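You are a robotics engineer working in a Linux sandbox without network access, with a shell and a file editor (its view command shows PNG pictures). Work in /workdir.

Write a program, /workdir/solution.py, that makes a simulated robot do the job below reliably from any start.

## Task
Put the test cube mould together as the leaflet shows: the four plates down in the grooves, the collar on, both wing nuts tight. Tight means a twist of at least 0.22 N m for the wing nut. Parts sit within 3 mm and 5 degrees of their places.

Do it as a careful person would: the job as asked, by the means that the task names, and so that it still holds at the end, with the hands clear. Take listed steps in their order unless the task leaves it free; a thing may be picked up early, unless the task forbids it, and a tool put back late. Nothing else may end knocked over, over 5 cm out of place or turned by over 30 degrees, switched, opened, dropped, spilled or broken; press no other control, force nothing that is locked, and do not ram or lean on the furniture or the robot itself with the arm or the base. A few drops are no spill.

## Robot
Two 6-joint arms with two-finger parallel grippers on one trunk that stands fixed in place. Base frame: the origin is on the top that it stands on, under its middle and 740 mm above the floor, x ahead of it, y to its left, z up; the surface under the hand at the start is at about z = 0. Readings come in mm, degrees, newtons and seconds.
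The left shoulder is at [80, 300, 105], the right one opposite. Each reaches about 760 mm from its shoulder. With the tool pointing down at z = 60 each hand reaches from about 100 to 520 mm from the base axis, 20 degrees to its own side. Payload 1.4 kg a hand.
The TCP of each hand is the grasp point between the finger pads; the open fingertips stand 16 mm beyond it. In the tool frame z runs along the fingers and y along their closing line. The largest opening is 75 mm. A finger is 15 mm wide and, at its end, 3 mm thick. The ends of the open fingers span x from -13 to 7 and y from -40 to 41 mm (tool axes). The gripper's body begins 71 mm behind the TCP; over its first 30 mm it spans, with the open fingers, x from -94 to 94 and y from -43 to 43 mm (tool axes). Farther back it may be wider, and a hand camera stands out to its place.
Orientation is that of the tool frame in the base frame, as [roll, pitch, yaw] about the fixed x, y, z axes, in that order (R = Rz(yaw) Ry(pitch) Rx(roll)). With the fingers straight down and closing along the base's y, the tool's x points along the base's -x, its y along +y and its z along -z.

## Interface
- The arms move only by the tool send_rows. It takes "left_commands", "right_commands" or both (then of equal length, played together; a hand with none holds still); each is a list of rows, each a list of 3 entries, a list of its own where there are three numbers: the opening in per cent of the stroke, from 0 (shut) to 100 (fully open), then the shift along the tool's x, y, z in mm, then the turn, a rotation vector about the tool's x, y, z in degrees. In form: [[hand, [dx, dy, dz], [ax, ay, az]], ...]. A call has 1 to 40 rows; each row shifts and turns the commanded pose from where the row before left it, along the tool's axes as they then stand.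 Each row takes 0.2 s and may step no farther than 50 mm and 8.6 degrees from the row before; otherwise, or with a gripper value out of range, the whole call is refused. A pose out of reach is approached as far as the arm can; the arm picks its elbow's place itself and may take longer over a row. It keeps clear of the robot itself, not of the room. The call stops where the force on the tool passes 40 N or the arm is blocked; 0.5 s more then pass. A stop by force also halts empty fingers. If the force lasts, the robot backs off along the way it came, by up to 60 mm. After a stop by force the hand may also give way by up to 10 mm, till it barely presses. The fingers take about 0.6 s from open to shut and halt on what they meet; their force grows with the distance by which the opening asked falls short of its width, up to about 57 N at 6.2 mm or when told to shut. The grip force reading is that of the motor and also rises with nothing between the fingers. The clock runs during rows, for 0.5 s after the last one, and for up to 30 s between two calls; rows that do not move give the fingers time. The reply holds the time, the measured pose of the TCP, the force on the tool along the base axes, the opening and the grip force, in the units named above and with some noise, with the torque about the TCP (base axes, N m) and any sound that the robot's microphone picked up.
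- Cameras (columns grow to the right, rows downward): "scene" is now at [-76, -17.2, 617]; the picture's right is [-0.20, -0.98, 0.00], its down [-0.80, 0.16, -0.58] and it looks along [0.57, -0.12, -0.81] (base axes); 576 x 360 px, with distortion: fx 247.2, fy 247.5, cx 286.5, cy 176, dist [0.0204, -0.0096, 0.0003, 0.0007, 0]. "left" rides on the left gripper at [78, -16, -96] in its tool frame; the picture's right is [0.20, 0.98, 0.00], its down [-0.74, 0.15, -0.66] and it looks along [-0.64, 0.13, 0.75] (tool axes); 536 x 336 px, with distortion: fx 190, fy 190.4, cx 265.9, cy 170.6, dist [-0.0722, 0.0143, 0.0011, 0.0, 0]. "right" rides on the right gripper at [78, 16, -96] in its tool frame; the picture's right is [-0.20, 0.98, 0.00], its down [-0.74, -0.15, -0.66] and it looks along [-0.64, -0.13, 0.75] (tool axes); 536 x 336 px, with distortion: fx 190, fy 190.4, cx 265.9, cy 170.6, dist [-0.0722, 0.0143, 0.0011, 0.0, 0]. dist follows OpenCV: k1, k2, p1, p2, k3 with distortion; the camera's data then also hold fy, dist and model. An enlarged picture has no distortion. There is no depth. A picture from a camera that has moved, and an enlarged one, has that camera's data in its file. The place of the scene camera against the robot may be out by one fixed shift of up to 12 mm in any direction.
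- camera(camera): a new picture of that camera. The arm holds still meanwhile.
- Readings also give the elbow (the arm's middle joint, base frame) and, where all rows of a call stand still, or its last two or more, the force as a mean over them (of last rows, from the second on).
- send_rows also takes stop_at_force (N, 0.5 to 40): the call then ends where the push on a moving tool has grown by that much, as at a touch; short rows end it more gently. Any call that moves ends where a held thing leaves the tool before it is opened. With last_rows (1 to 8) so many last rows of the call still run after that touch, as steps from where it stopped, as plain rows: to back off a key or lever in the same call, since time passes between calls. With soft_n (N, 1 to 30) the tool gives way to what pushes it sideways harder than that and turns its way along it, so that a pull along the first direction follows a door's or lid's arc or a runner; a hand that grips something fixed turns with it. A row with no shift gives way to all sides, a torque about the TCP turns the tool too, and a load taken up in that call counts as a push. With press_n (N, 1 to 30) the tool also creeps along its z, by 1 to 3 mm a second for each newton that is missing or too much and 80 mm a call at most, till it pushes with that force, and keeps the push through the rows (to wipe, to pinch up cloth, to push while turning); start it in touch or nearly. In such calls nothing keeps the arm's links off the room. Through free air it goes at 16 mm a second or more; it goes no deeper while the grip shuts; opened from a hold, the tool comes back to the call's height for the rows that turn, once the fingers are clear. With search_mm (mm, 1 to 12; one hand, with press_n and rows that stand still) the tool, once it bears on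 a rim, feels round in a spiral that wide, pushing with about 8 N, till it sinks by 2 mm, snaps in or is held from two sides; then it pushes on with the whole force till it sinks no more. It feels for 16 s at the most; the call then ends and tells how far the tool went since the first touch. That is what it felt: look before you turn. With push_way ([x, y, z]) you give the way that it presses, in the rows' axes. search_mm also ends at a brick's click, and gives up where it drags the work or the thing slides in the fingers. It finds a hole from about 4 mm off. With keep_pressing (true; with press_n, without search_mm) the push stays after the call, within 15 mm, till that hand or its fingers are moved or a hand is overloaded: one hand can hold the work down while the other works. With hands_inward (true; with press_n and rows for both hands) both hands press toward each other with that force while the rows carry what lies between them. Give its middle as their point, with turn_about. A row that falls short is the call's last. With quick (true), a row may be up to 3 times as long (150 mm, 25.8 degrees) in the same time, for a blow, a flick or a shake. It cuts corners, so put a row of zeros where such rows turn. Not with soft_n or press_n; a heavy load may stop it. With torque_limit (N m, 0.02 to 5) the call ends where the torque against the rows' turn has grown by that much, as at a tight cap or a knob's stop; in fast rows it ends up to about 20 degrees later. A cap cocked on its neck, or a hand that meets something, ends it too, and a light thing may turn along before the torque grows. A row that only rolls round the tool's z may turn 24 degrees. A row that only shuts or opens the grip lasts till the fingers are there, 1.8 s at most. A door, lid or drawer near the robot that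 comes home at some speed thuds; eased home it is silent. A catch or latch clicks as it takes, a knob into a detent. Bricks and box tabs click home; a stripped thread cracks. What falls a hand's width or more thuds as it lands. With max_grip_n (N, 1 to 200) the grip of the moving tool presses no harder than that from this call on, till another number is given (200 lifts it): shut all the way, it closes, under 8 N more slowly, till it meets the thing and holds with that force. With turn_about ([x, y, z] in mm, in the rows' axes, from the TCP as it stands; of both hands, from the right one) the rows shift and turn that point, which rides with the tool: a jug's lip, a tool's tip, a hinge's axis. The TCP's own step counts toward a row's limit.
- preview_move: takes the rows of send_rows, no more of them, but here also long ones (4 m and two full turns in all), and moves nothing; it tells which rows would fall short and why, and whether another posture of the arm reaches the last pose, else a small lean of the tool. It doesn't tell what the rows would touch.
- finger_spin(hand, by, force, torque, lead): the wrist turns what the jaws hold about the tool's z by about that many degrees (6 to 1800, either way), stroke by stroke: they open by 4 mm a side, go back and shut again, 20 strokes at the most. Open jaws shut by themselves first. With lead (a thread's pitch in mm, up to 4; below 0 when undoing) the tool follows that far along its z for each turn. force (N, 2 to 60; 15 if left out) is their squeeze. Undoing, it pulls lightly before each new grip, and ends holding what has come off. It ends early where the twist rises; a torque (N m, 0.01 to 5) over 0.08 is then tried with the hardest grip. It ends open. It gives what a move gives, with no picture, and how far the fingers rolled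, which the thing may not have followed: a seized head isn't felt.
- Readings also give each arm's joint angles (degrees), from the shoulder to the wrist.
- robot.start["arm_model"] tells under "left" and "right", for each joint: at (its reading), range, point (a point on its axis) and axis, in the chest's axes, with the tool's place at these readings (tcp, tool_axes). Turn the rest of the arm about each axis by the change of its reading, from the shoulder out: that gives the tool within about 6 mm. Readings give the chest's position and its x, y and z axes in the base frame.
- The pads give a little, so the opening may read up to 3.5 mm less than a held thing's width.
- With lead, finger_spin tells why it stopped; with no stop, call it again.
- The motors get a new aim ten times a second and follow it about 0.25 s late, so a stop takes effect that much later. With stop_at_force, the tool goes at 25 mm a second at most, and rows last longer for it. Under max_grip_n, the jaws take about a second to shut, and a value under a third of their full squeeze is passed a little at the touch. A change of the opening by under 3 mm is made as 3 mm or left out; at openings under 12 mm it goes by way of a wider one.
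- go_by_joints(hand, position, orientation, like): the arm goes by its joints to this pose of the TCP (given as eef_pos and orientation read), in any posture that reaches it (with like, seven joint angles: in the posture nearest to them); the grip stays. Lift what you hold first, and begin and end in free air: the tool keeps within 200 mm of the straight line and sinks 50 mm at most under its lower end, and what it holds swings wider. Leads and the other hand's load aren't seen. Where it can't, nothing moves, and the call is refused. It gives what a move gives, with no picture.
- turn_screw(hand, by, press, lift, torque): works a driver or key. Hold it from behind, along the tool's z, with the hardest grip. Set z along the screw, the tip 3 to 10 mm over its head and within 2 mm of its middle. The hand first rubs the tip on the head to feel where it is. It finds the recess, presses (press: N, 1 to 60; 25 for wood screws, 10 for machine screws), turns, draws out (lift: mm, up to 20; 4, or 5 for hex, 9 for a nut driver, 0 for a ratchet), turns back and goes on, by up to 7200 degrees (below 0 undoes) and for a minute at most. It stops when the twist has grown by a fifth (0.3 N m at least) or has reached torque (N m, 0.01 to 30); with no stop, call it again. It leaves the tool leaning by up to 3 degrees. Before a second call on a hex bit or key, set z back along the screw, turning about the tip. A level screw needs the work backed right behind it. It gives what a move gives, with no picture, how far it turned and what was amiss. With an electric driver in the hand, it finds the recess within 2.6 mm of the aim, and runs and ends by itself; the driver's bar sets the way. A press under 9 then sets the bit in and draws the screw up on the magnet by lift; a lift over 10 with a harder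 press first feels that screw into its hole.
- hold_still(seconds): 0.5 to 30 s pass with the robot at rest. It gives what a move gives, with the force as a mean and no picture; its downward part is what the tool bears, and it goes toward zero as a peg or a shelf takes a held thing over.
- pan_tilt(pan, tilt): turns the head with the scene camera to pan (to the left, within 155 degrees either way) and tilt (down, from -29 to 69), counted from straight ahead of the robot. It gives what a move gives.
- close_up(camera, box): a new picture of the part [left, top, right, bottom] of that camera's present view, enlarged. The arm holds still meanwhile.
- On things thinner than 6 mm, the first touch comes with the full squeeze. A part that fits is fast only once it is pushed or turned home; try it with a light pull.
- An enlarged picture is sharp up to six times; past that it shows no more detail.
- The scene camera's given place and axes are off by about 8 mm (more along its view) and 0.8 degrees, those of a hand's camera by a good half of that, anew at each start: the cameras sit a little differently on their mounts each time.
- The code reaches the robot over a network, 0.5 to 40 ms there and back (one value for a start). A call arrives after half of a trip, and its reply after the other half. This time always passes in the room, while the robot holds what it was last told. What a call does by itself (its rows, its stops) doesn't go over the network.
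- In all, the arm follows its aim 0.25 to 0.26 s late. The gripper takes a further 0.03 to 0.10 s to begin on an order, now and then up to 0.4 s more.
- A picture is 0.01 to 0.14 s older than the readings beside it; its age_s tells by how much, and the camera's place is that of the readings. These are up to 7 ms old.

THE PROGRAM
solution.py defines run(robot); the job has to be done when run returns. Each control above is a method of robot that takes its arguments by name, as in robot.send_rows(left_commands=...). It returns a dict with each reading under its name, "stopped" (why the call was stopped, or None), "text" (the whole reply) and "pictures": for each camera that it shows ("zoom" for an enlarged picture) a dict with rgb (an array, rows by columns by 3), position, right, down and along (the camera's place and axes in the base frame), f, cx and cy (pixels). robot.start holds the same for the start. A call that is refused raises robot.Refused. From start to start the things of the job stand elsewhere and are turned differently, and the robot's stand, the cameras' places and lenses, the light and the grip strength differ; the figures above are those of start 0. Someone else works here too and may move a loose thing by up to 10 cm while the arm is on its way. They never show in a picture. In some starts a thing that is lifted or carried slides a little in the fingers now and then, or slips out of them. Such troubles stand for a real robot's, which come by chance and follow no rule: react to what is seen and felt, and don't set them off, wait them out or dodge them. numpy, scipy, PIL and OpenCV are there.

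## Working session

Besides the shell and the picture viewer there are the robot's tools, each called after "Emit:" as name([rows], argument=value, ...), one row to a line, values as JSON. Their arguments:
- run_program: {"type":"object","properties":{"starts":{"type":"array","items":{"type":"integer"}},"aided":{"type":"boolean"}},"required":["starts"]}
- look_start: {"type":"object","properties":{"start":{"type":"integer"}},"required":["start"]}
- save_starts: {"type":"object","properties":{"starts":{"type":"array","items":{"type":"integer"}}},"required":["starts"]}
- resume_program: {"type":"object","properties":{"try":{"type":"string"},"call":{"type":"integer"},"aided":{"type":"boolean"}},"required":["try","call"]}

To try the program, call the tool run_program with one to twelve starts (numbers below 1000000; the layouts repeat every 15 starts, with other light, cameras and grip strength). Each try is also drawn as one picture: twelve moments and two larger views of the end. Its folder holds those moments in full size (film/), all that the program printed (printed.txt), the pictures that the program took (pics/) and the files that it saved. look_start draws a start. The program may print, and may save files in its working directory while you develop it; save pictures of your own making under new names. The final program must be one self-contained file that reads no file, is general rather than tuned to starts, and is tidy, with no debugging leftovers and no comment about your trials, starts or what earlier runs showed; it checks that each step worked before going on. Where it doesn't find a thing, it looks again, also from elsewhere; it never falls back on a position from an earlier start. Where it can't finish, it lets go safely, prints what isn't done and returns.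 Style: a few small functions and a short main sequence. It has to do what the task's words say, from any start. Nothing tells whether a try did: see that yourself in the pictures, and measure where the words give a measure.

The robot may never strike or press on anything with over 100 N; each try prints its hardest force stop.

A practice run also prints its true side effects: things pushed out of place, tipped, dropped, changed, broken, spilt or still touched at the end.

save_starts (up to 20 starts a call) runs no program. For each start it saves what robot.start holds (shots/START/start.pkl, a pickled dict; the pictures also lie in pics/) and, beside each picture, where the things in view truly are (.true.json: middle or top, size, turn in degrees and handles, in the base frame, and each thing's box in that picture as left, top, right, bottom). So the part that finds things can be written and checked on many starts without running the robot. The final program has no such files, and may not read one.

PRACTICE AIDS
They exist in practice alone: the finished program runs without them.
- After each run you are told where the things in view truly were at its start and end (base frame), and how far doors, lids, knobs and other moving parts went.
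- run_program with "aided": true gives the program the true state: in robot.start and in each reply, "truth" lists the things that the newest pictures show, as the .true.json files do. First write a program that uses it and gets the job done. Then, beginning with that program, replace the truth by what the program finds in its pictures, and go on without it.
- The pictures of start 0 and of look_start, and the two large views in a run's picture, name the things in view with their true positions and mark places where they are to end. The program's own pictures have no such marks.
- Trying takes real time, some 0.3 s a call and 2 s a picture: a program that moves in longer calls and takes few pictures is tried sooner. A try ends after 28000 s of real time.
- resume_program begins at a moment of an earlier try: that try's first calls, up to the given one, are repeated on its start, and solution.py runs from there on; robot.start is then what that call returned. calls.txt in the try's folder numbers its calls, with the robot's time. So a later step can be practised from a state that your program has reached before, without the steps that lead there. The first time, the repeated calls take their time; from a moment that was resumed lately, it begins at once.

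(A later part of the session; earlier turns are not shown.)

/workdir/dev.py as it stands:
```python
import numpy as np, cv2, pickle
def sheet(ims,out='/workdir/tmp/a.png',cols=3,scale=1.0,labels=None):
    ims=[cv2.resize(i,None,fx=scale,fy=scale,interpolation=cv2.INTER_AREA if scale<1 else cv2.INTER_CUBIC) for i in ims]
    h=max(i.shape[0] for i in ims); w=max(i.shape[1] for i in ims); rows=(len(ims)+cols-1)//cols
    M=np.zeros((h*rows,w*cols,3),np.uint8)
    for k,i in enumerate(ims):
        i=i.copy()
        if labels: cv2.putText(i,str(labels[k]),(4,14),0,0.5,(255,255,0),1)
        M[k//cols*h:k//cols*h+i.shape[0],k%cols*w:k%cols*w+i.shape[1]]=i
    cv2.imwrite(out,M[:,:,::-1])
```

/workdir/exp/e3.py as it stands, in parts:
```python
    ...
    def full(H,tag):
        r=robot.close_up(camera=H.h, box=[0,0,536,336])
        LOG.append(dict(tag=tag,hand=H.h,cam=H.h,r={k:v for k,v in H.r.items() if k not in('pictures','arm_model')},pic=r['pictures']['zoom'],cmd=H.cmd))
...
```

View /workdir/tmp/a.png

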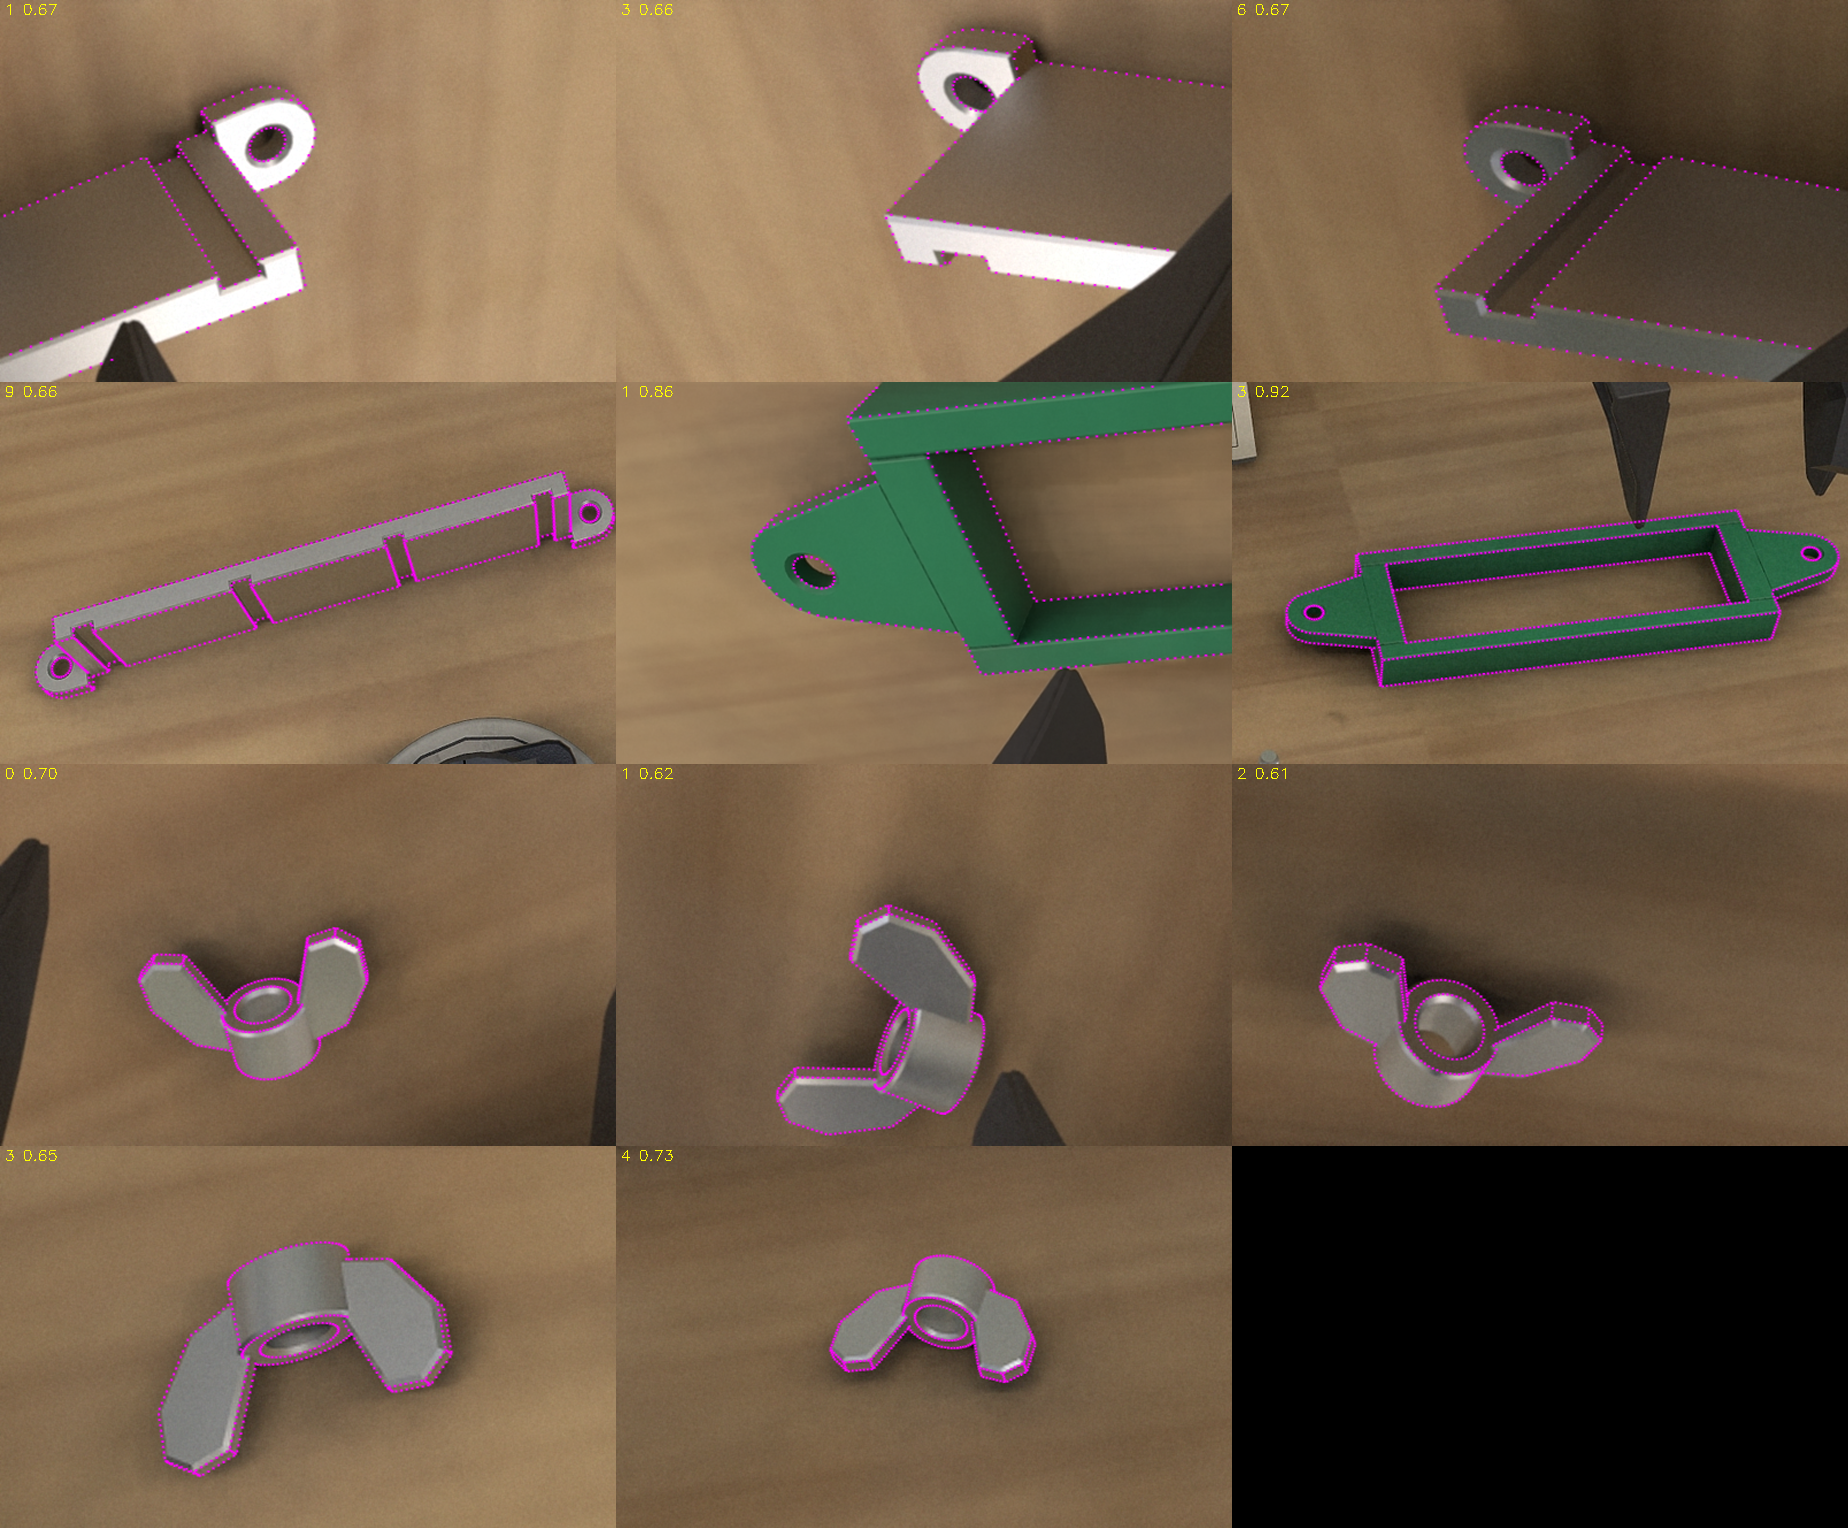

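```bash
cd /workdir
cat > src/p1_geometry.py <<'E'
"""Puts the test cube mould together: sides, cross plates, collar, wing nuts.

The hand cameras find every part by fitting its known shape to the edges in close-ups. Each
sighting also refines the arms' calibration. Lengths are in mm, angles in degrees, and poses
are 4 x 4 matrices in the base frame unless their name says otherwise.
"""
import cv2
import numpy as np
from scipy.spatial.transform import Rotation


class Trouble(Exception):
    """A step did not work out."""


# ---------------------------------------------------------------- geometry

def pose(position=(0, 0, 0), rotation=np.eye(3)):
    T = np.eye(4)
    T[:3, :3], T[:3, 3] = rotation, position
    return T


def shift(x=0, y=0, z=0):
    return pose((x, y, z))


def turn(x=0, y=0, z=0):
    """The pose turned by a rotation vector."""
    return pose(rotation=cv2.Rodrigues(np.radians([x, y, z], dtype=float))[0])


def rotvec(T):
    return np.degrees(Rotation.from_matrix(T[:3, :3]).as_rotvec())


def apply(T, points):
    return np.asarray(points, float) @ np.swapaxes(T[..., :3, :3], -1, -2) + (T[..., None, :3, 3] if T.ndim > 2 else T[:3, 3])


def nudge(T, step, about):
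    """T shifted by step[:3] and turned by step[3:] about a point."""
    return pose(about + step[:3]) @ turn(*step[3:]) @ pose(-about) @ T


def difference(A, B, about):
    """The step with which nudge takes B to A."""
    D = A @ inv(B)
    return np.r_[apply(D, about) - about, rotvec(D)]


def unit(v):
    return v / (norm(v, axis=-1, keepdims=True) + 1e-12)


inv, norm = np.linalg.inv, np.linalg.norm


# ---------------------------------------------------------------- kinematics

MIRROR = {'left': 1, 'right': -1}
LOW = np.array([-148., -88, 2, -88, 2, -118])
HIGH = np.array([173., 118, 175, 88, 178, 118])
JOINT_AXIS = (2, 1, 1, 1, 0, 2)
JOINT_ZERO = np.array([0, 0, 90, 90, 90, 0])
JOINT_PLACE = ((0, 0, 0), (20, 0, 0), (0, 0, 264), (245, 0, 60), (0, 0, -73.9), (0, 0, 0))
TOOL = shift(-44, 0, -166.35) @ turn(y=180)


def joint_signs(hand):
    s = MIRROR[hand]
    return np.array([-s, 1, 1, 1, s, s])


def links(hand, q):
    """The frames of the six links and of the tool, for one posture or many."""
    angles = np.radians((q - JOINT_ZERO) * joint_signs(hand))
    frames = [shift(60, 300 * MIRROR[hand], 105)]
    for j, axis in enumerate(JOINT_AXIS):
        T = np.tile(pose(JOINT_PLACE[j]), q.shape[:-1] + (1, 1))
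        a, b = (axis + 1) % 3, (axis + 2) % 3
        T[..., a, a] = T[..., b, b] = np.cos(angles[..., j])
        T[..., b, a], T[..., a, b] = np.sin(angles[..., j]), -np.sin(angles[..., j])
        frames.append(frames[-1] @ T)
    return frames[1:] + [frames[-1] @ TOOL]


def forward(hand, q):
    return links(hand, q)[-1]


def inverse(hand, T):
    """The posture for one tool pose or many; NaN where it is too far off."""
    W = shift(-60, -300 * MIRROR[hand], -105) @ T @ inv(TOOL)
    swing = np.arctan2(W[..., 1, 3], W[..., 0, 3])
    c, s = np.cos(swing)[..., None], np.sin(swing)[..., None]
    ahead, across = c * W[..., 0, :] + s * W[..., 1, :], c * W[..., 1, :] - s * W[..., 0, :]
    pitch = np.arctan2(ahead[..., 2], W[..., 2, 2])
    r, z = ahead[..., 3] - 20 + 73.9 * np.sin(pitch), W[..., 2, 3] + 73.9 * np.cos(pitch)
    upper, fore = 264, np.hypot(245, 60)
    with np.errstate(invalid='ignore'):
        bend = np.arccos((r**2 + z**2 - upper**2 - fore**2) / (2 * upper * fore))
    shoulder = np.arctan2(r, z) - np.arctan2(fore * np.sin(bend), upper + fore * np.cos(bend))
    elbow = bend - np.arctan2(245, 60)
    roll, spin = -np.arcsin(np.clip(across[..., 2], -1, 1)), np.arctan2(across[..., 0], across[..., 1])
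    angles = np.stack([swing, shoulder, elbow, pitch - shoulder - elbow, roll, spin], -1)
    return np.degrees(angles) * joint_signs(hand) + JOINT_ZERO


E
cat > src/p2_shapes.py <<'E'
# ---------------------------------------------------------------- shapes

def arc(x, y, r, start=0, end=345, count=24):
    a = np.radians(np.linspace(start, end, count))
    return np.c_[x + r * np.cos(a), y + r * np.sin(a)]


def level(outline, z):
    return np.c_[outline, np.full(len(outline), float(z))]


def prism(outline, bottom, top, top_outline=None):
    return np.array([level(outline, bottom), level(outline if top_outline is None else top_outline, top)])


def rectangle(x0, x1, y0, y1):
    return np.array([(x0, y0), (x1, y0), (x1, y1), (x0, y1)], float)


def block(x0, x1, y0, y1, z0, z1):
    return prism(rectangle(x0, x1, y0, y1), z0, z1)


def both(solids, axis=0):
    """The solids and their mirror images."""
    return solids + [s * np.where(np.arange(3) == axis, -1, 1) for s in solids]


class Shape:
    """A union of convex prisms, with points spread along its edges and along the rims of its holes."""

    def __init__(self, solids, rims=(), spacing=2.):
        self.solids, self.rims = list(solids), list(rims)
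        planes, edges = [], []
        for lo, hi in solids:
            lo2, hi2, middle = np.roll(lo, -1, 0), np.roll(hi, -1, 0), (lo + hi).mean(0) / 2
            at = np.r_[(lo + lo2 + hi + hi2) / 4, [lo.mean(0), hi.mean(0)]]
            n = unit(np.r_[np.cross(hi2 - lo, hi - lo2), [np.cross(lo, lo2).sum(0), np.cross(hi, hi2).sum(0)]])
            n *= np.sign(((at - middle) * n).sum(1))[:, None]
            planes.append(np.c_[n, -(n * at).sum(1)])
            walls = n[:-2]
            edges += [(lo, lo2, walls, n[-2]), (hi, hi2, walls, n[-1]), (lo, hi, walls, np.roll(walls, 1, 0))]
        for rim in rims:
            up = unit(np.cross(rim, np.roll(rim, -1, 0)).sum(0))
            edges.append((rim, np.roll(rim, -1, 0), up, up))
        self.first = np.cumsum([0] + [len(p) for p in planes[:-1]])
        self.planes = np.concatenate(planes).astype(np.float32)
        a, b, n1, n2 = np.concatenate([np.broadcast_arrays(*e) for e in edges], 1)
        counts = np.ceil(norm(b - a, axis=1) / spacing).astype(int)
        a, b, n1, n2 = (np.repeat(v, counts, 0) for v in (a, b, n1, n2))
        P = a + (b - a) * np.concatenate([(np.arange(c) + .5) / c for c in counts])[:, None]
        sharp = ((n1 * n2).sum(1) < .75) | (n1 == n2).all(1)
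        flush = self.contains(P + .2 * (n1 - n2)) != self.contains(P + .2 * (n2 - n1))
        real = ~(sharp & flush) & ~self.contains(P + .2 * (n1 + n2))
        self.points, self.tangents = P[real], unit(b - a)[real]
        self.normals, self.sharp = np.array([n1[real], n2[real]]), sharp[real]

    def heights(self, points):
        return np.float32(points) @ self.planes[:, :3].T + self.planes[:, 3]

    def contains(self, points):
        return (np.maximum.reduceat(self.heights(points), self.first, 1) < 0).any(1)

    def hides(self, points, eye, margin=-.05):
        """Which of the points the shape, grown by margin, hides from the eye (all in its own frame)."""
        near, far = self.heights(points) - margin, self.heights(eye) - margin
        cross = near / (near - far + 1e-9)
        enter, leave = np.where(near > 0, np.where(far > 0, 2, cross), 0), np.where(far > 0, cross, 1)
        return (np.maximum.reduceat(enter, self.first, 1) < np.minimum.reduceat(leave, self.first, 1)).any(1)

    def visible(self, eye):
        """The indices of the edge points that show from the eye."""
        a, b = ((eye - self.points) * self.normals).sum(2) > 0
        k = np.flatnonzero((self.sharp & (a | b)) | (a != b))
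        return k[~self.hides(self.points[k], eye)]


def joined(placed):
    """One shape out of (shape, pose) pairs."""
    return Shape([apply(T, s) for shape, T in placed for s in shape.solids],
                 [apply(T, r) for shape, T in placed for r in shape.rims])


FLOOR, WALL_TOP, COLLAR_TOP, STUD_TOP, PIN_TOP = 6, 56, 76, 87, 23
STUD_X, PIN_X, PIN_Y, GROOVES = 120, 103, 29.5, (-84, -28, 28, 84)


def base_shape():
    corners = ((1, 1), (-1, 1), (-1, -1), (1, -1))
    outline = np.concatenate([arc(129 * a, 47 * b, 8.6, 90 * k, 90 * k + 90, 5) for k, (a, b) in enumerate(corners)])
    pins = both([prism(arc(PIN_X, PIN_Y, 2.7), FLOOR, PIN_TOP)], 1)
    return Shape([prism(outline, 1, FLOOR)] + both(pins + [prism(arc(STUD_X, 0, 3.7), FLOOR, STUD_TOP - .7)]))


def side_shape():
    """Stands along x with its grooves toward +y."""
    ends = [-94] + [x + d for x in GROOVES for d in (-3.3, 3.3)] + [94]
    lands = [block(a, b, 1.5, 4.5, .4, 49.8) for a, b in zip(ends[::2], ends[1::2])]
    eye = prism(np.r_[[(93.7, -9.5)], arc(PIN_X, 0, 9.5, -90, 90, 9), [(93.7, 9.5)]], .4, 7)
    return Shape([block(-94, 94, -4.5, 1.5, .4, 49.8)] + lands + both([eye]),
                 [level(arc(x, 0, 3.55), 7) for x in (-PIN_X, PIN_X)], 1.5)


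def collar_shape():
    ear = prism(np.r_[[(94, -20.3)], arc(STUD_X, 0, 12.9, -68, 68, 9), [(94, 20.3)]], 12.8, 19.7)
    return Shape(both([block(-94, 94, 25, 33.8, .8, 19.7)], 1) + both([block(81.3, 94, -25, 25, .8, 19.7), ear]),
                 [level(arc(x, 0, 4.35), 19.7) for x in (-STUD_X, STUD_X)])


def nut_shape():
    """Stands on its hub with the wings along x."""
    wing = [(6.7, 1.7), (14.1, 4.7), (19.5, 13.5), (19.5, 20.6), (16, 23.7), (10.9, 22.6), (6.7, 11.5)]
    return Shape([prism(arc(0, 0, 8), 0, 10.7, arc(0, 0, 7.5))] + both([prism(wing, -1.3, 1.3)[..., [0, 2, 1]]]),
                 [level(arc(0, 0, 5.2), 10.7), level(arc(0, 0, 5.2), 0)[::-1]], .8)


def finger_solids(opening):
    """Both fingers in the tool frame, in three sections from the tips back."""
    cuts = [level(rectangle(back, 7.1, opening / 2 + gap, opening / 2 + gap + thick), z) for z, back, gap, thick in
            ((16, -4.5, -.1, 3), (-10.9, -28.8, .75, 6.9), (-35, -50, 2.3, 15.2), (-66, -94, 3, 33))]
    return both([np.array(pair) for pair in zip(cuts, cuts[1:])], 1)


PLATE_SHAPE = Shape([block(-27.4, 27.4, -2.9, 2.9, .1, 49.9)], spacing=1)
RACK_SLOTS = [shift(x, 0, 4) @ turn(z=90) for x in (-66, -22, 22, 66)]
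LEAFLET_SHAPE = Shape([prism([(-96, 0), (-93, 0), (3, 265), (0, 265)], -210, 210)[..., [2, 0, 1]]], spacing=8)
PALM = block(-94, 6, -50, 50, -100, -62)


E
cat > src/p3_vision.py <<'E'
# ---------------------------------------------------------------- vision

class View:
    """An undistorted picture, its camera's pose, and the (shape, pose) pairs of the robot that show in it."""

    def __init__(self, picture, T, own=()):
        self.rgb, self.T, self.own = picture['rgb'], T, list(own)
        self.f, self.centre = picture['f'], np.array([picture['cx'], picture['cy']])
        self.size = np.array(self.rgb.shape[1::-1])
        log = np.log(cv2.GaussianBlur(np.float32(self.rgb), (0, 0), .7) + 15)
        self.tone = log @ np.float32([[.3, 1.2, -.9], [.4, 0, 1.8], [.3, -1.2, -.9]])  # light, warm, green

    def project(self, points):
        X = (points - self.T[:3, 3]) @ self.T[:3, :3]
        return X[..., :2] / np.maximum(X[..., 2:], 1) * self.f + self.centre

    def frames(self, pixels):
        return ((pixels > 3) & (pixels < self.size - 4)).all(-1)

    def sample(self, image, pixels, border=cv2.BORDER_REPLICATE):
        return cv2.remap(image, np.float32(pixels), None, cv2.INTER_LINEAR, borderMode=border)

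    def cover(self, placed, grow=0):
        """The mask of the pixels that (shape, pose) pairs cover."""
        mask = np.zeros(self.rgb.shape[:2], np.uint8)
        for solid in (apply(T, s.reshape(-1, 3)) for shape, T in placed for s in shape.solids):
            ahead = solid[(solid - self.T[:3, 3]) @ self.T[:3, 2] > 5]
            if len(ahead) > 2:
                cv2.fillConvexPoly(mask, cv2.convexHull(np.int32(self.project(ahead).clip(-9e3, 9e3))), 1)
        return cv2.dilate(mask, np.ones((2 * grow + 1,) * 2, np.uint8)) > 0


def unhidden(points, eye, placed):
    shows = np.ones(len(points), bool)
    for shape, T in placed:
        shows[shows] = ~shape.hides(apply(inv(T), points[shows]), apply(inv(T), eye), .8)
    return shows


def seen_edges(view, shape, T, others):
    """The indices of the shape's edge points that show in the view."""
    k = shape.visible(apply(inv(T), view.T[:3, 3]))
    k = k[view.frames(view.project(apply(T, shape.points[k])))]
    return k[unhidden(apply(T, shape.points[k]), view.T[:3, 3], view.own + others)]


def edge_pixels(view, shape, T, k):
    """Edge points in space and in the picture, and the edges' normals in the picture."""
    points = apply(T, shape.points[k])
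    pixels = view.project(points)
    along = unit(view.project(points + .5 * shape.tangents[k] @ T[:3, :3].T) - pixels)
    return points, pixels, along[:, ::-1] * (1, -1)


def edge_offsets(view, pixels, normals, reach):
    """How far along each normal the likeliest edge of the picture lies, and how clear it is (0 to 1)."""
    steps = np.arange(-int(2 * reach) - 4, int(2 * reach) + 5)
    lines = pixels[:, None] + steps[:, None] * normals[:, None]
    along = normals[:, None, ::-1] * (1, -1)
    profile = np.mean([view.sample(view.tone, lines + a * along) for a in (-3, -1.5, 0, 1.5, 3)], 0)
    slope = norm(profile[:, 2:] - profile[:, :-2], axis=2)
    before, peak, after = slope[:, :-2], slope[:, 1:-1], slope[:, 2:]
    at = steps[2:-2] + np.clip((before - after) / (2 * (before - 2 * peak + after) - 1e-9), -.5, .5)
    clear = peak**2 / (peak**2 + .12**2) * ((peak >= before) & (peak > after))
    best = np.arange(len(pixels)), (clear * np.sqrt(peak) * np.exp(-.5 * (at / reach)**2)).argmax(1)
    return at[best], clear[best]


class Fit:
    """A shape's pose, moved from a start till its edges lie on those of the views.

    The pose is drawn toward guess, whose covariance is spread (a step as in nudge, about the
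    point about). score is the share of the edges that were found.
    """

    def __init__(self, views, shape, others, start, guess, spread, about, reaches=(8, 6, 4, 3, 2, 1.5, 1.5)):
        self.T, self.score, prior = start, 0., inv(spread)
        for i, reach in enumerate(reaches):
            if i % 2 == 0:
                shown = [(v, k) for v in views for k in [seen_edges(v, shape, self.T, others)] if len(k) > 5]
            if not shown:
                return
            drift = difference(self.T, guess, about)
            J, offsets, clear = map(np.concatenate, zip(*(self.measure(v, shape, k, about + drift[:3], reach) for v, k in shown)))
            step = np.zeros(6)
            for scale in (reach, .6 * reach, .5 * reach):
                weights = clear / (1 + ((offsets - J @ step) / scale)**2)**2 / (5 * reach**2)
                self.information = J.T @ (J * weights[:, None])
                step = np.linalg.solve(self.information + prior, J.T @ (weights * offsets) - prior @ drift)
            self.T = nudge(self.T, step, about + drift[:3])
        self.drift = drift + step
        self.surprise = self.drift @ prior @ self.drift
        self.score = float((clear * np.exp(-.5 * ((offsets - J @ step) / 1.3)**2)).mean())

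    def measure(self, view, shape, k, about, reach):
        points, pixels, normals = edge_pixels(view, shape, self.T, k)
        X = (points - view.T[:3, 3]) @ view.T[:3, :3]
        gain = np.c_[normals, -(normals * X[:, :2]).sum(1) / X[:, 2]] * (view.f / X[:, 2:]) @ view.T[:3, :3].T
        return (np.c_[gain, np.radians(np.cross(points - about, gain))], *edge_offsets(view, pixels, normals, reach))


def edge_maps(view, blur):
    """How near each pixel is to an edge of the picture, for eight directions."""
    gx, gy = (cv2.Sobel(view.tone, cv2.CV_32F, *d, scale=.25) for d in ((1, 0), (0, 1)))
    xx, yy, xy = (cv2.GaussianBlur((a * b).sum(2), (0, 0), 1) for a, b in ((gx, gx), (gy, gy), (gx, gy)))
    power, angle = np.hypot(xx - yy, 2 * xy), np.arctan2(2 * xy, xx - yy)
    ways = (power / (power + .01) * np.maximum(np.cos(angle - k * np.pi / 4), 0)**2 for k in range(8))
    return np.array([cv2.GaussianBlur(cv2.dilate(w, np.ones((blur + 1,) * 2)), (0, 0), blur / 2) for w in ways])


def slide(view, shape, others, starts, reach, axes=np.eye(3)[:2], keep=4, blur=4):
    """Slides each start pose up to reach along two axes; gives those that then lie best on the picture's edges."""
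    maps, found = edge_maps(view, blur), []
    for T in starts:
        k = seen_edges(view, shape, T, others)
        if len(k) < 10:
            continue
        points, _, normals = edge_pixels(view, shape, T, k[::len(k) // 150 + 1])
        way = np.round(np.arctan2(normals[:, 1], normals[:, 0]) * 8 / np.pi).astype(int) % 8
        step = max(.7 * blur * norm(points.mean(0) - view.T[:3, 3]) / view.f, reach / 20)
        ticks = np.arange(-int(reach / step), int(reach / step) + 1) * step
        shifts = np.stack(np.meshgrid(ticks, ticks), -1).reshape(-1, 2) @ axes
        pixels = view.project(points + shifts[:, None])
        u, v = np.clip(np.round(pixels), 0, view.size - 1).astype(int).transpose(2, 0, 1)
        scores = np.where(view.frames(pixels), maps[way, v, u], .15).mean(1)
        found.append((scores.max(), pose(shifts[scores.argmax()]) @ T))
    return [T for _, T in sorted(found, key=lambda f: -f[0])[:keep]]


def colours(view):
    """How much each pixel looks like each material (0 to 1), judged against the wood of the bench."""
    light, warm, green = np.moveaxis(view.tone, 2, 0)
    woody = (warm > .4) & (warm < 1.2) & (np.abs(green) < .25) & (light > 4)
    wood = np.median(view.tone[woody], 0) if woody.sum() > 500 else (5, .7, .05)
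    light, warm, green = light - wood[0], warm - wood[1], green - wood[2]

    def ramp(value, zero, one):
        return np.clip((value - zero) / (one - zero), 0, 1)

    grey = ramp(warm, -.15, -.4) * ramp(green, .4, .25)
    return {'grey': grey, 'metal': grey * ramp(light, -.8, -.4), 'paper': ramp(warm, -.15, -.35) * ramp(light, -.1, .15),
            'green': ramp(green, .25, .5), 'brass': ramp(warm, .2, .45) * ramp(light, -.7, -.2),
            'wood': ramp(np.abs(warm), .3, .15) * ramp(np.abs(green), .25, .15) * ramp(light, -.9, -.6)}


def spot(view, image, hidden, marks, least=.3):
    """Where on the bench a pattern shows: poses and scores, the best first.

    marks holds the points that have the colour of image, the points around that have not, and a grid size.
    """
    inside, outside, cell = marks
    pad = int(np.abs(outside[:, :2]).max() * 1.5 / cell) + 1
    ticks = np.arange(-int(620 / cell) - pad, int(620 / cell) + pad + 1) * cell
    ground = np.stack(np.meshgrid(ticks + view.T[0, 3], ticks + view.T[1, 3], [0]), -1)[:, :, 0]
    layers = []
    for points, unknown, weight in ((inside, .15, 1), (outside, .15, -1.6)):
        for z in np.unique(points[:, 2]):
            layer = view.sample(np.float32(np.where(hidden, 0, image - unknown)), view.project(ground + (0, 0, z)), cv2.BORDER_CONSTANT)
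            layers.append((points[points[:, 2] == z], (layer + unknown) * np.float32(weight / len(points))))
    size = len(ticks) - 2 * pad
    yaws = np.arange(0, 360, np.clip(np.degrees(1.5 / pad), 3, 15))
    best, best_yaw = np.full((size, size), -1, np.float32), np.zeros((size, size))
    for yaw in yaws[yaws < 180] if np.allclose(inside[:, :2].mean(0), 0, atol=.5) else yaws:
        score = np.zeros((size, size), np.float32)
        for points, layer in layers:
            for u, v in np.round(apply(turn(z=yaw), points)[:, :2] / cell).astype(int) + pad:
                score += layer[v:v + size, u:u + size]
        best_yaw[score > best], best = yaw, np.maximum(score, best)
    peaks = np.argwhere((best > least) & (best == cv2.dilate(best, np.ones((13, 13)))))
    found = [(pose(ground[v + pad, u + pad]) @ turn(z=best_yaw[v, u]), best[v, u]) for v, u in peaks]
    return sorted(found, key=lambda f: -f[1])


def grid(xs, ys, zs):
    return np.stack(np.meshgrid(xs, ys, zs), -1).reshape(-1, 3).astype(float)


def marks_of(shape, T, z, cell, gap):
    """Marks for spot from the outline that the shape has from above, taken to lie at height z."""
    points = apply(T, shape.points)
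    points = grid(*(np.arange(-n, n + 1) * cell for n in (np.abs(points[:, :2]).max(0) + gap) // cell + 2), [z])
    eye = apply(inv(T), (0, 0, 1e5))
    solid, near, far = (shape.hides(apply(inv(T), points - (0, 0, 99)), eye, m) for m in (0, gap, gap + cell))
    pick = np.random.default_rng(0).permutation
    return pick(points[solid])[:80], pick(points[far & ~near])[:80], cell


E
cat > exp/d1.py <<'E'
from dev import *
import json,time
for f in ('p1_geometry','p2_shapes','p3_vision'): exec(open(f'/workdir/src/{f}.py').read())
np.set_printoptions(precision=2,suppress=True,linewidth=200)
q=np.array([10,20,80,70,60,30.]); print(inverse('left',forward('left',q)),inverse('right',forward('right',np.array([q,q]))), forward('left',np.array([0.27,24.64,75.81,79.1,89.45,.85]))[:3,3])
LYING=shift(0,12,8)@turn(x=90)
RACK=joined([(PLATE_SHAPE,T) for T in RACK_SLOTS])
def slope(xs,zs): return np.array([(x,(z-265)*96/265,z) for x in xs for z in zs],float)
M={'mould base':('grey',marks_of(base_shape(),np.eye(4),6,6,8)),
 'grooved side':('metal',(grid(np.linspace(-90,90,25),[-1.5,1.5],[50]),grid(np.linspace(-90,90,19),[-12,12],[50]),3)),
 'filling collar':('green',marks_of(collar_shape(),np.eye(4),18,4,8)),
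 'cross plate':('brass',marks_of(RACK,np.eye(4),54,3,8)),
 'wing nut':('metal',marks_of(nut_shape(),LYING,8,2.5,5)),
 'leaflet':('paper',(slope(np.linspace(-195,195,14),(15,90,170,250)),np.r_[slope(np.linspace(-195,195,10),(-30,290)),slope((-235,235),(15,90,170,250))],10))}
def truth(s):
    th={}
    for k in (s,s+15):
      for c in ('scene','left','right'):
        for t in json.load(open(f'shots/{k}/pics/000_{c}.true.json'))['things']: th[(t['name'],tuple(t['centre']))]=t
    return list(th.values())
def arm_shapes(h,q):
    F=links(h,q)
    return [(Shape([block(-40,40,-45,45,-60,290)],spacing=99),F[1]),(Shape([block(-30,290,-45,45,-30,100)],spacing=99),F[2])]
MAST=Shape([prism(arc(0,0,55),0,70),prism(arc(0,0,28),60,640,arc(-130,0,28))]+both([block(20,100,195,405,0,5),prism(arc(60,300,48),0,140)],1),spacing=99)
if __name__=='__main__':
  for s in (1,2,3,5,6,8,9,10,11,12,13,14):
    L=pickle.load(open(f'runs/007_start{s}/log.pkl','rb')); th=truth(s); out={n:[] for n in M}; t0=time.time()
    for l in L:
        if l['tag']!='survey': continue
        p=l['pic']; h=l['hand']; q=np.delete(np.array(l['r'][h+'_joint angles']),2); Tt=forward(h,q)
        v=View(p,pose(p['position'],np.c_[p['right'],p['down'],p['along']]),[(Shape(finger_solids(0)+[PALM],spacing=99),Tt)])
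        hid=v.cover(v.own,14)|v.cover(arm_shapes(h,q)+[(MAST,np.eye(4))],3); C=colours(v)
        for n,(c,m) in M.items():
            for T,sc in spot(v,C[c],hid,m,.25)[:4]:
                pts=np.array([t['centre'][:2] for t in th if t['name']==n])
                if n=='cross plate': pts=pts.mean(0)[None]
                d=norm(pts-T[:2,3],axis=1)
                if min(norm(T[:2,3]-(60,300)),norm(T[:2,3]-(60,-300)))<700: out[n].append((d.argmin() if d.min()<60 else -1,sc))
    print(s,f'{time.time()-t0:.0f}s',' | '.join(n.split()[-1]+' '+' '.join(('x' if k<0 else 'ab'[k])+':'+','.join(f'{x*100:.0f}' for x in sorted([sc for kk,sc in o if kk==k])[::-1][:4]) for k in (0,1,-1) if any(kk==k for kk,_ in o)) for n,o in out.items()))
E
python3 - < exp/d1.py
```

```text
[10. 20. 80. 70. 60. 30.] [[10. 20. 80. 70. 60. 30.]
 [10. 20. 80. 70. 60. 30.]] [399.76 296.15 118.95]
1 16s base a:93,91,73 x:49,47,47,39 | side a:86,34,34 x:44,40,36 | collar a:91,72,71,54 x:34,33,31,31 | plate a:39,37 x:27 | nut a:77,76,72 b:72,71 x:64,60,49,48 | leaflet a:64,45 x:34,33,32
2 16s base a:91,88,42 x:58,39,38,38 | side a:86,84,48 b:89,53 x:53,48,40,35 | collar a:93,84 x:51,40,34,33 | plate a:52,45,42 x:28,27,27 | nut a:85,82 b:87,85,80,47 x:83,65,60,58 | leaflet a:52 x:50,38,28
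3 15s base a:96,91,64,61 x:59,48,45,44 | side a:90,41 b:70,57,51,50 x:50,30,30,28 | collar a:92,71,55,26 x:35,33,32,31 | plate a:71,64,40,25 x:44 | nut a:92,80,60 b:93,84,55 x:56,55,53,53 | leaflet a:54,44 x:42,35,30,27
5 16s base a:100,95,71 x:77,40,39,38 | side a:94 | collar a:97,86,39,36 x:36,33,32,32 | plate a:26 | nut a:88,68 x:91,55,51,49 | leaflet a:67,62 x:36,26,25,25
6 15s base a:99,82,63 x:64,54,40,38 | side a:96,92,88,37 b:94,93,88,76 x:37,36,34,31 | collar a:93,72 x:34,32,32,31 | plate a:48,41,40 x:26 | nut a:92,84,65,52 b:95,83,82 x:61,57,54,53 | leaflet a:68 x:47,44,43,39
8 16s base a:82,81,80,41 x:66,44,40,39 | side a:95,68,67 b:96,85,73 x:77,40,30,29 | collar a:88,47 x:32,31,30,29 | plate a:40,39,30,29 x:34 | nut a:93,84,59 x:92,90,86,82 | leaflet x:28
9 16s base a:96,92,73,67 x:50,41,40,39 | side a:97,84 b:96,91 x:96,92,45,43 | collar a:89,36,29 x:34,34,32,32 | plate a:47,44,37 x:29 | nut a:95,95,46 b:96,93,91,88 x:59,58,57,57 | leaflet a:41,35 x:40,35,31,26
10 15s base a:93,92,40 x:86,41,39,39 | side a:87 x:56,55,40,36 | collar a:98,81,42 x:34,34,33,32 | plate a:31 x:35 | nut a:80,66 b:86,72 x:57,54,51,48 | leaflet a:66,47 x:49,47,42,42
11 16s base a:95,94,50 x:47,44,42,39 | side a:92,38 b:90,86,63 x:41,26 | collar a:85,82,78 x:33,33,32,31 | plate a:70,70,49,47 x:49,40,30 | nut a:81,61 b:94,82 x:60,54,53,51 | leaflet a:64,44,43 x:49,47,41,38
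12 16s base a:98,93,92,76 x:43,39,38,37 | side a:98,90 b:100,90,79,77 x:100,67,48,32 | collar a:87,72,57 x:35,34,34,32 | plate a:37,31 x:26,26 | nut a:91,90 b:94,85,82 x:76,65,56,54 | leaflet a:51 x:45,34,32,32
13 16s base a:96,90,71,52 x:54,44,41,39 | side a:86,69,67,65 b:91,83 x:99,37,35,32 | collar a:89,61 x:78,36,33,33 | plate a:47,39,31,27 x:46,33,29 | nut a:81,79 b:83,79 x:75,66,59,57 | leaflet a:39 x:63,35,32,30
14 16s base a:98,88,84,37 x:47,43,42,40 | side a:96,82,52 b:93,88,80 x:56,28,28 | collar a:93,70 x:32,31,31,30 | plate a:57,47,42 x:30 | nut a:91,90,86 b:91,87,73,60 x:70,61,61,57 | leaflet a:57,32,28 x:44,36,36,34
```

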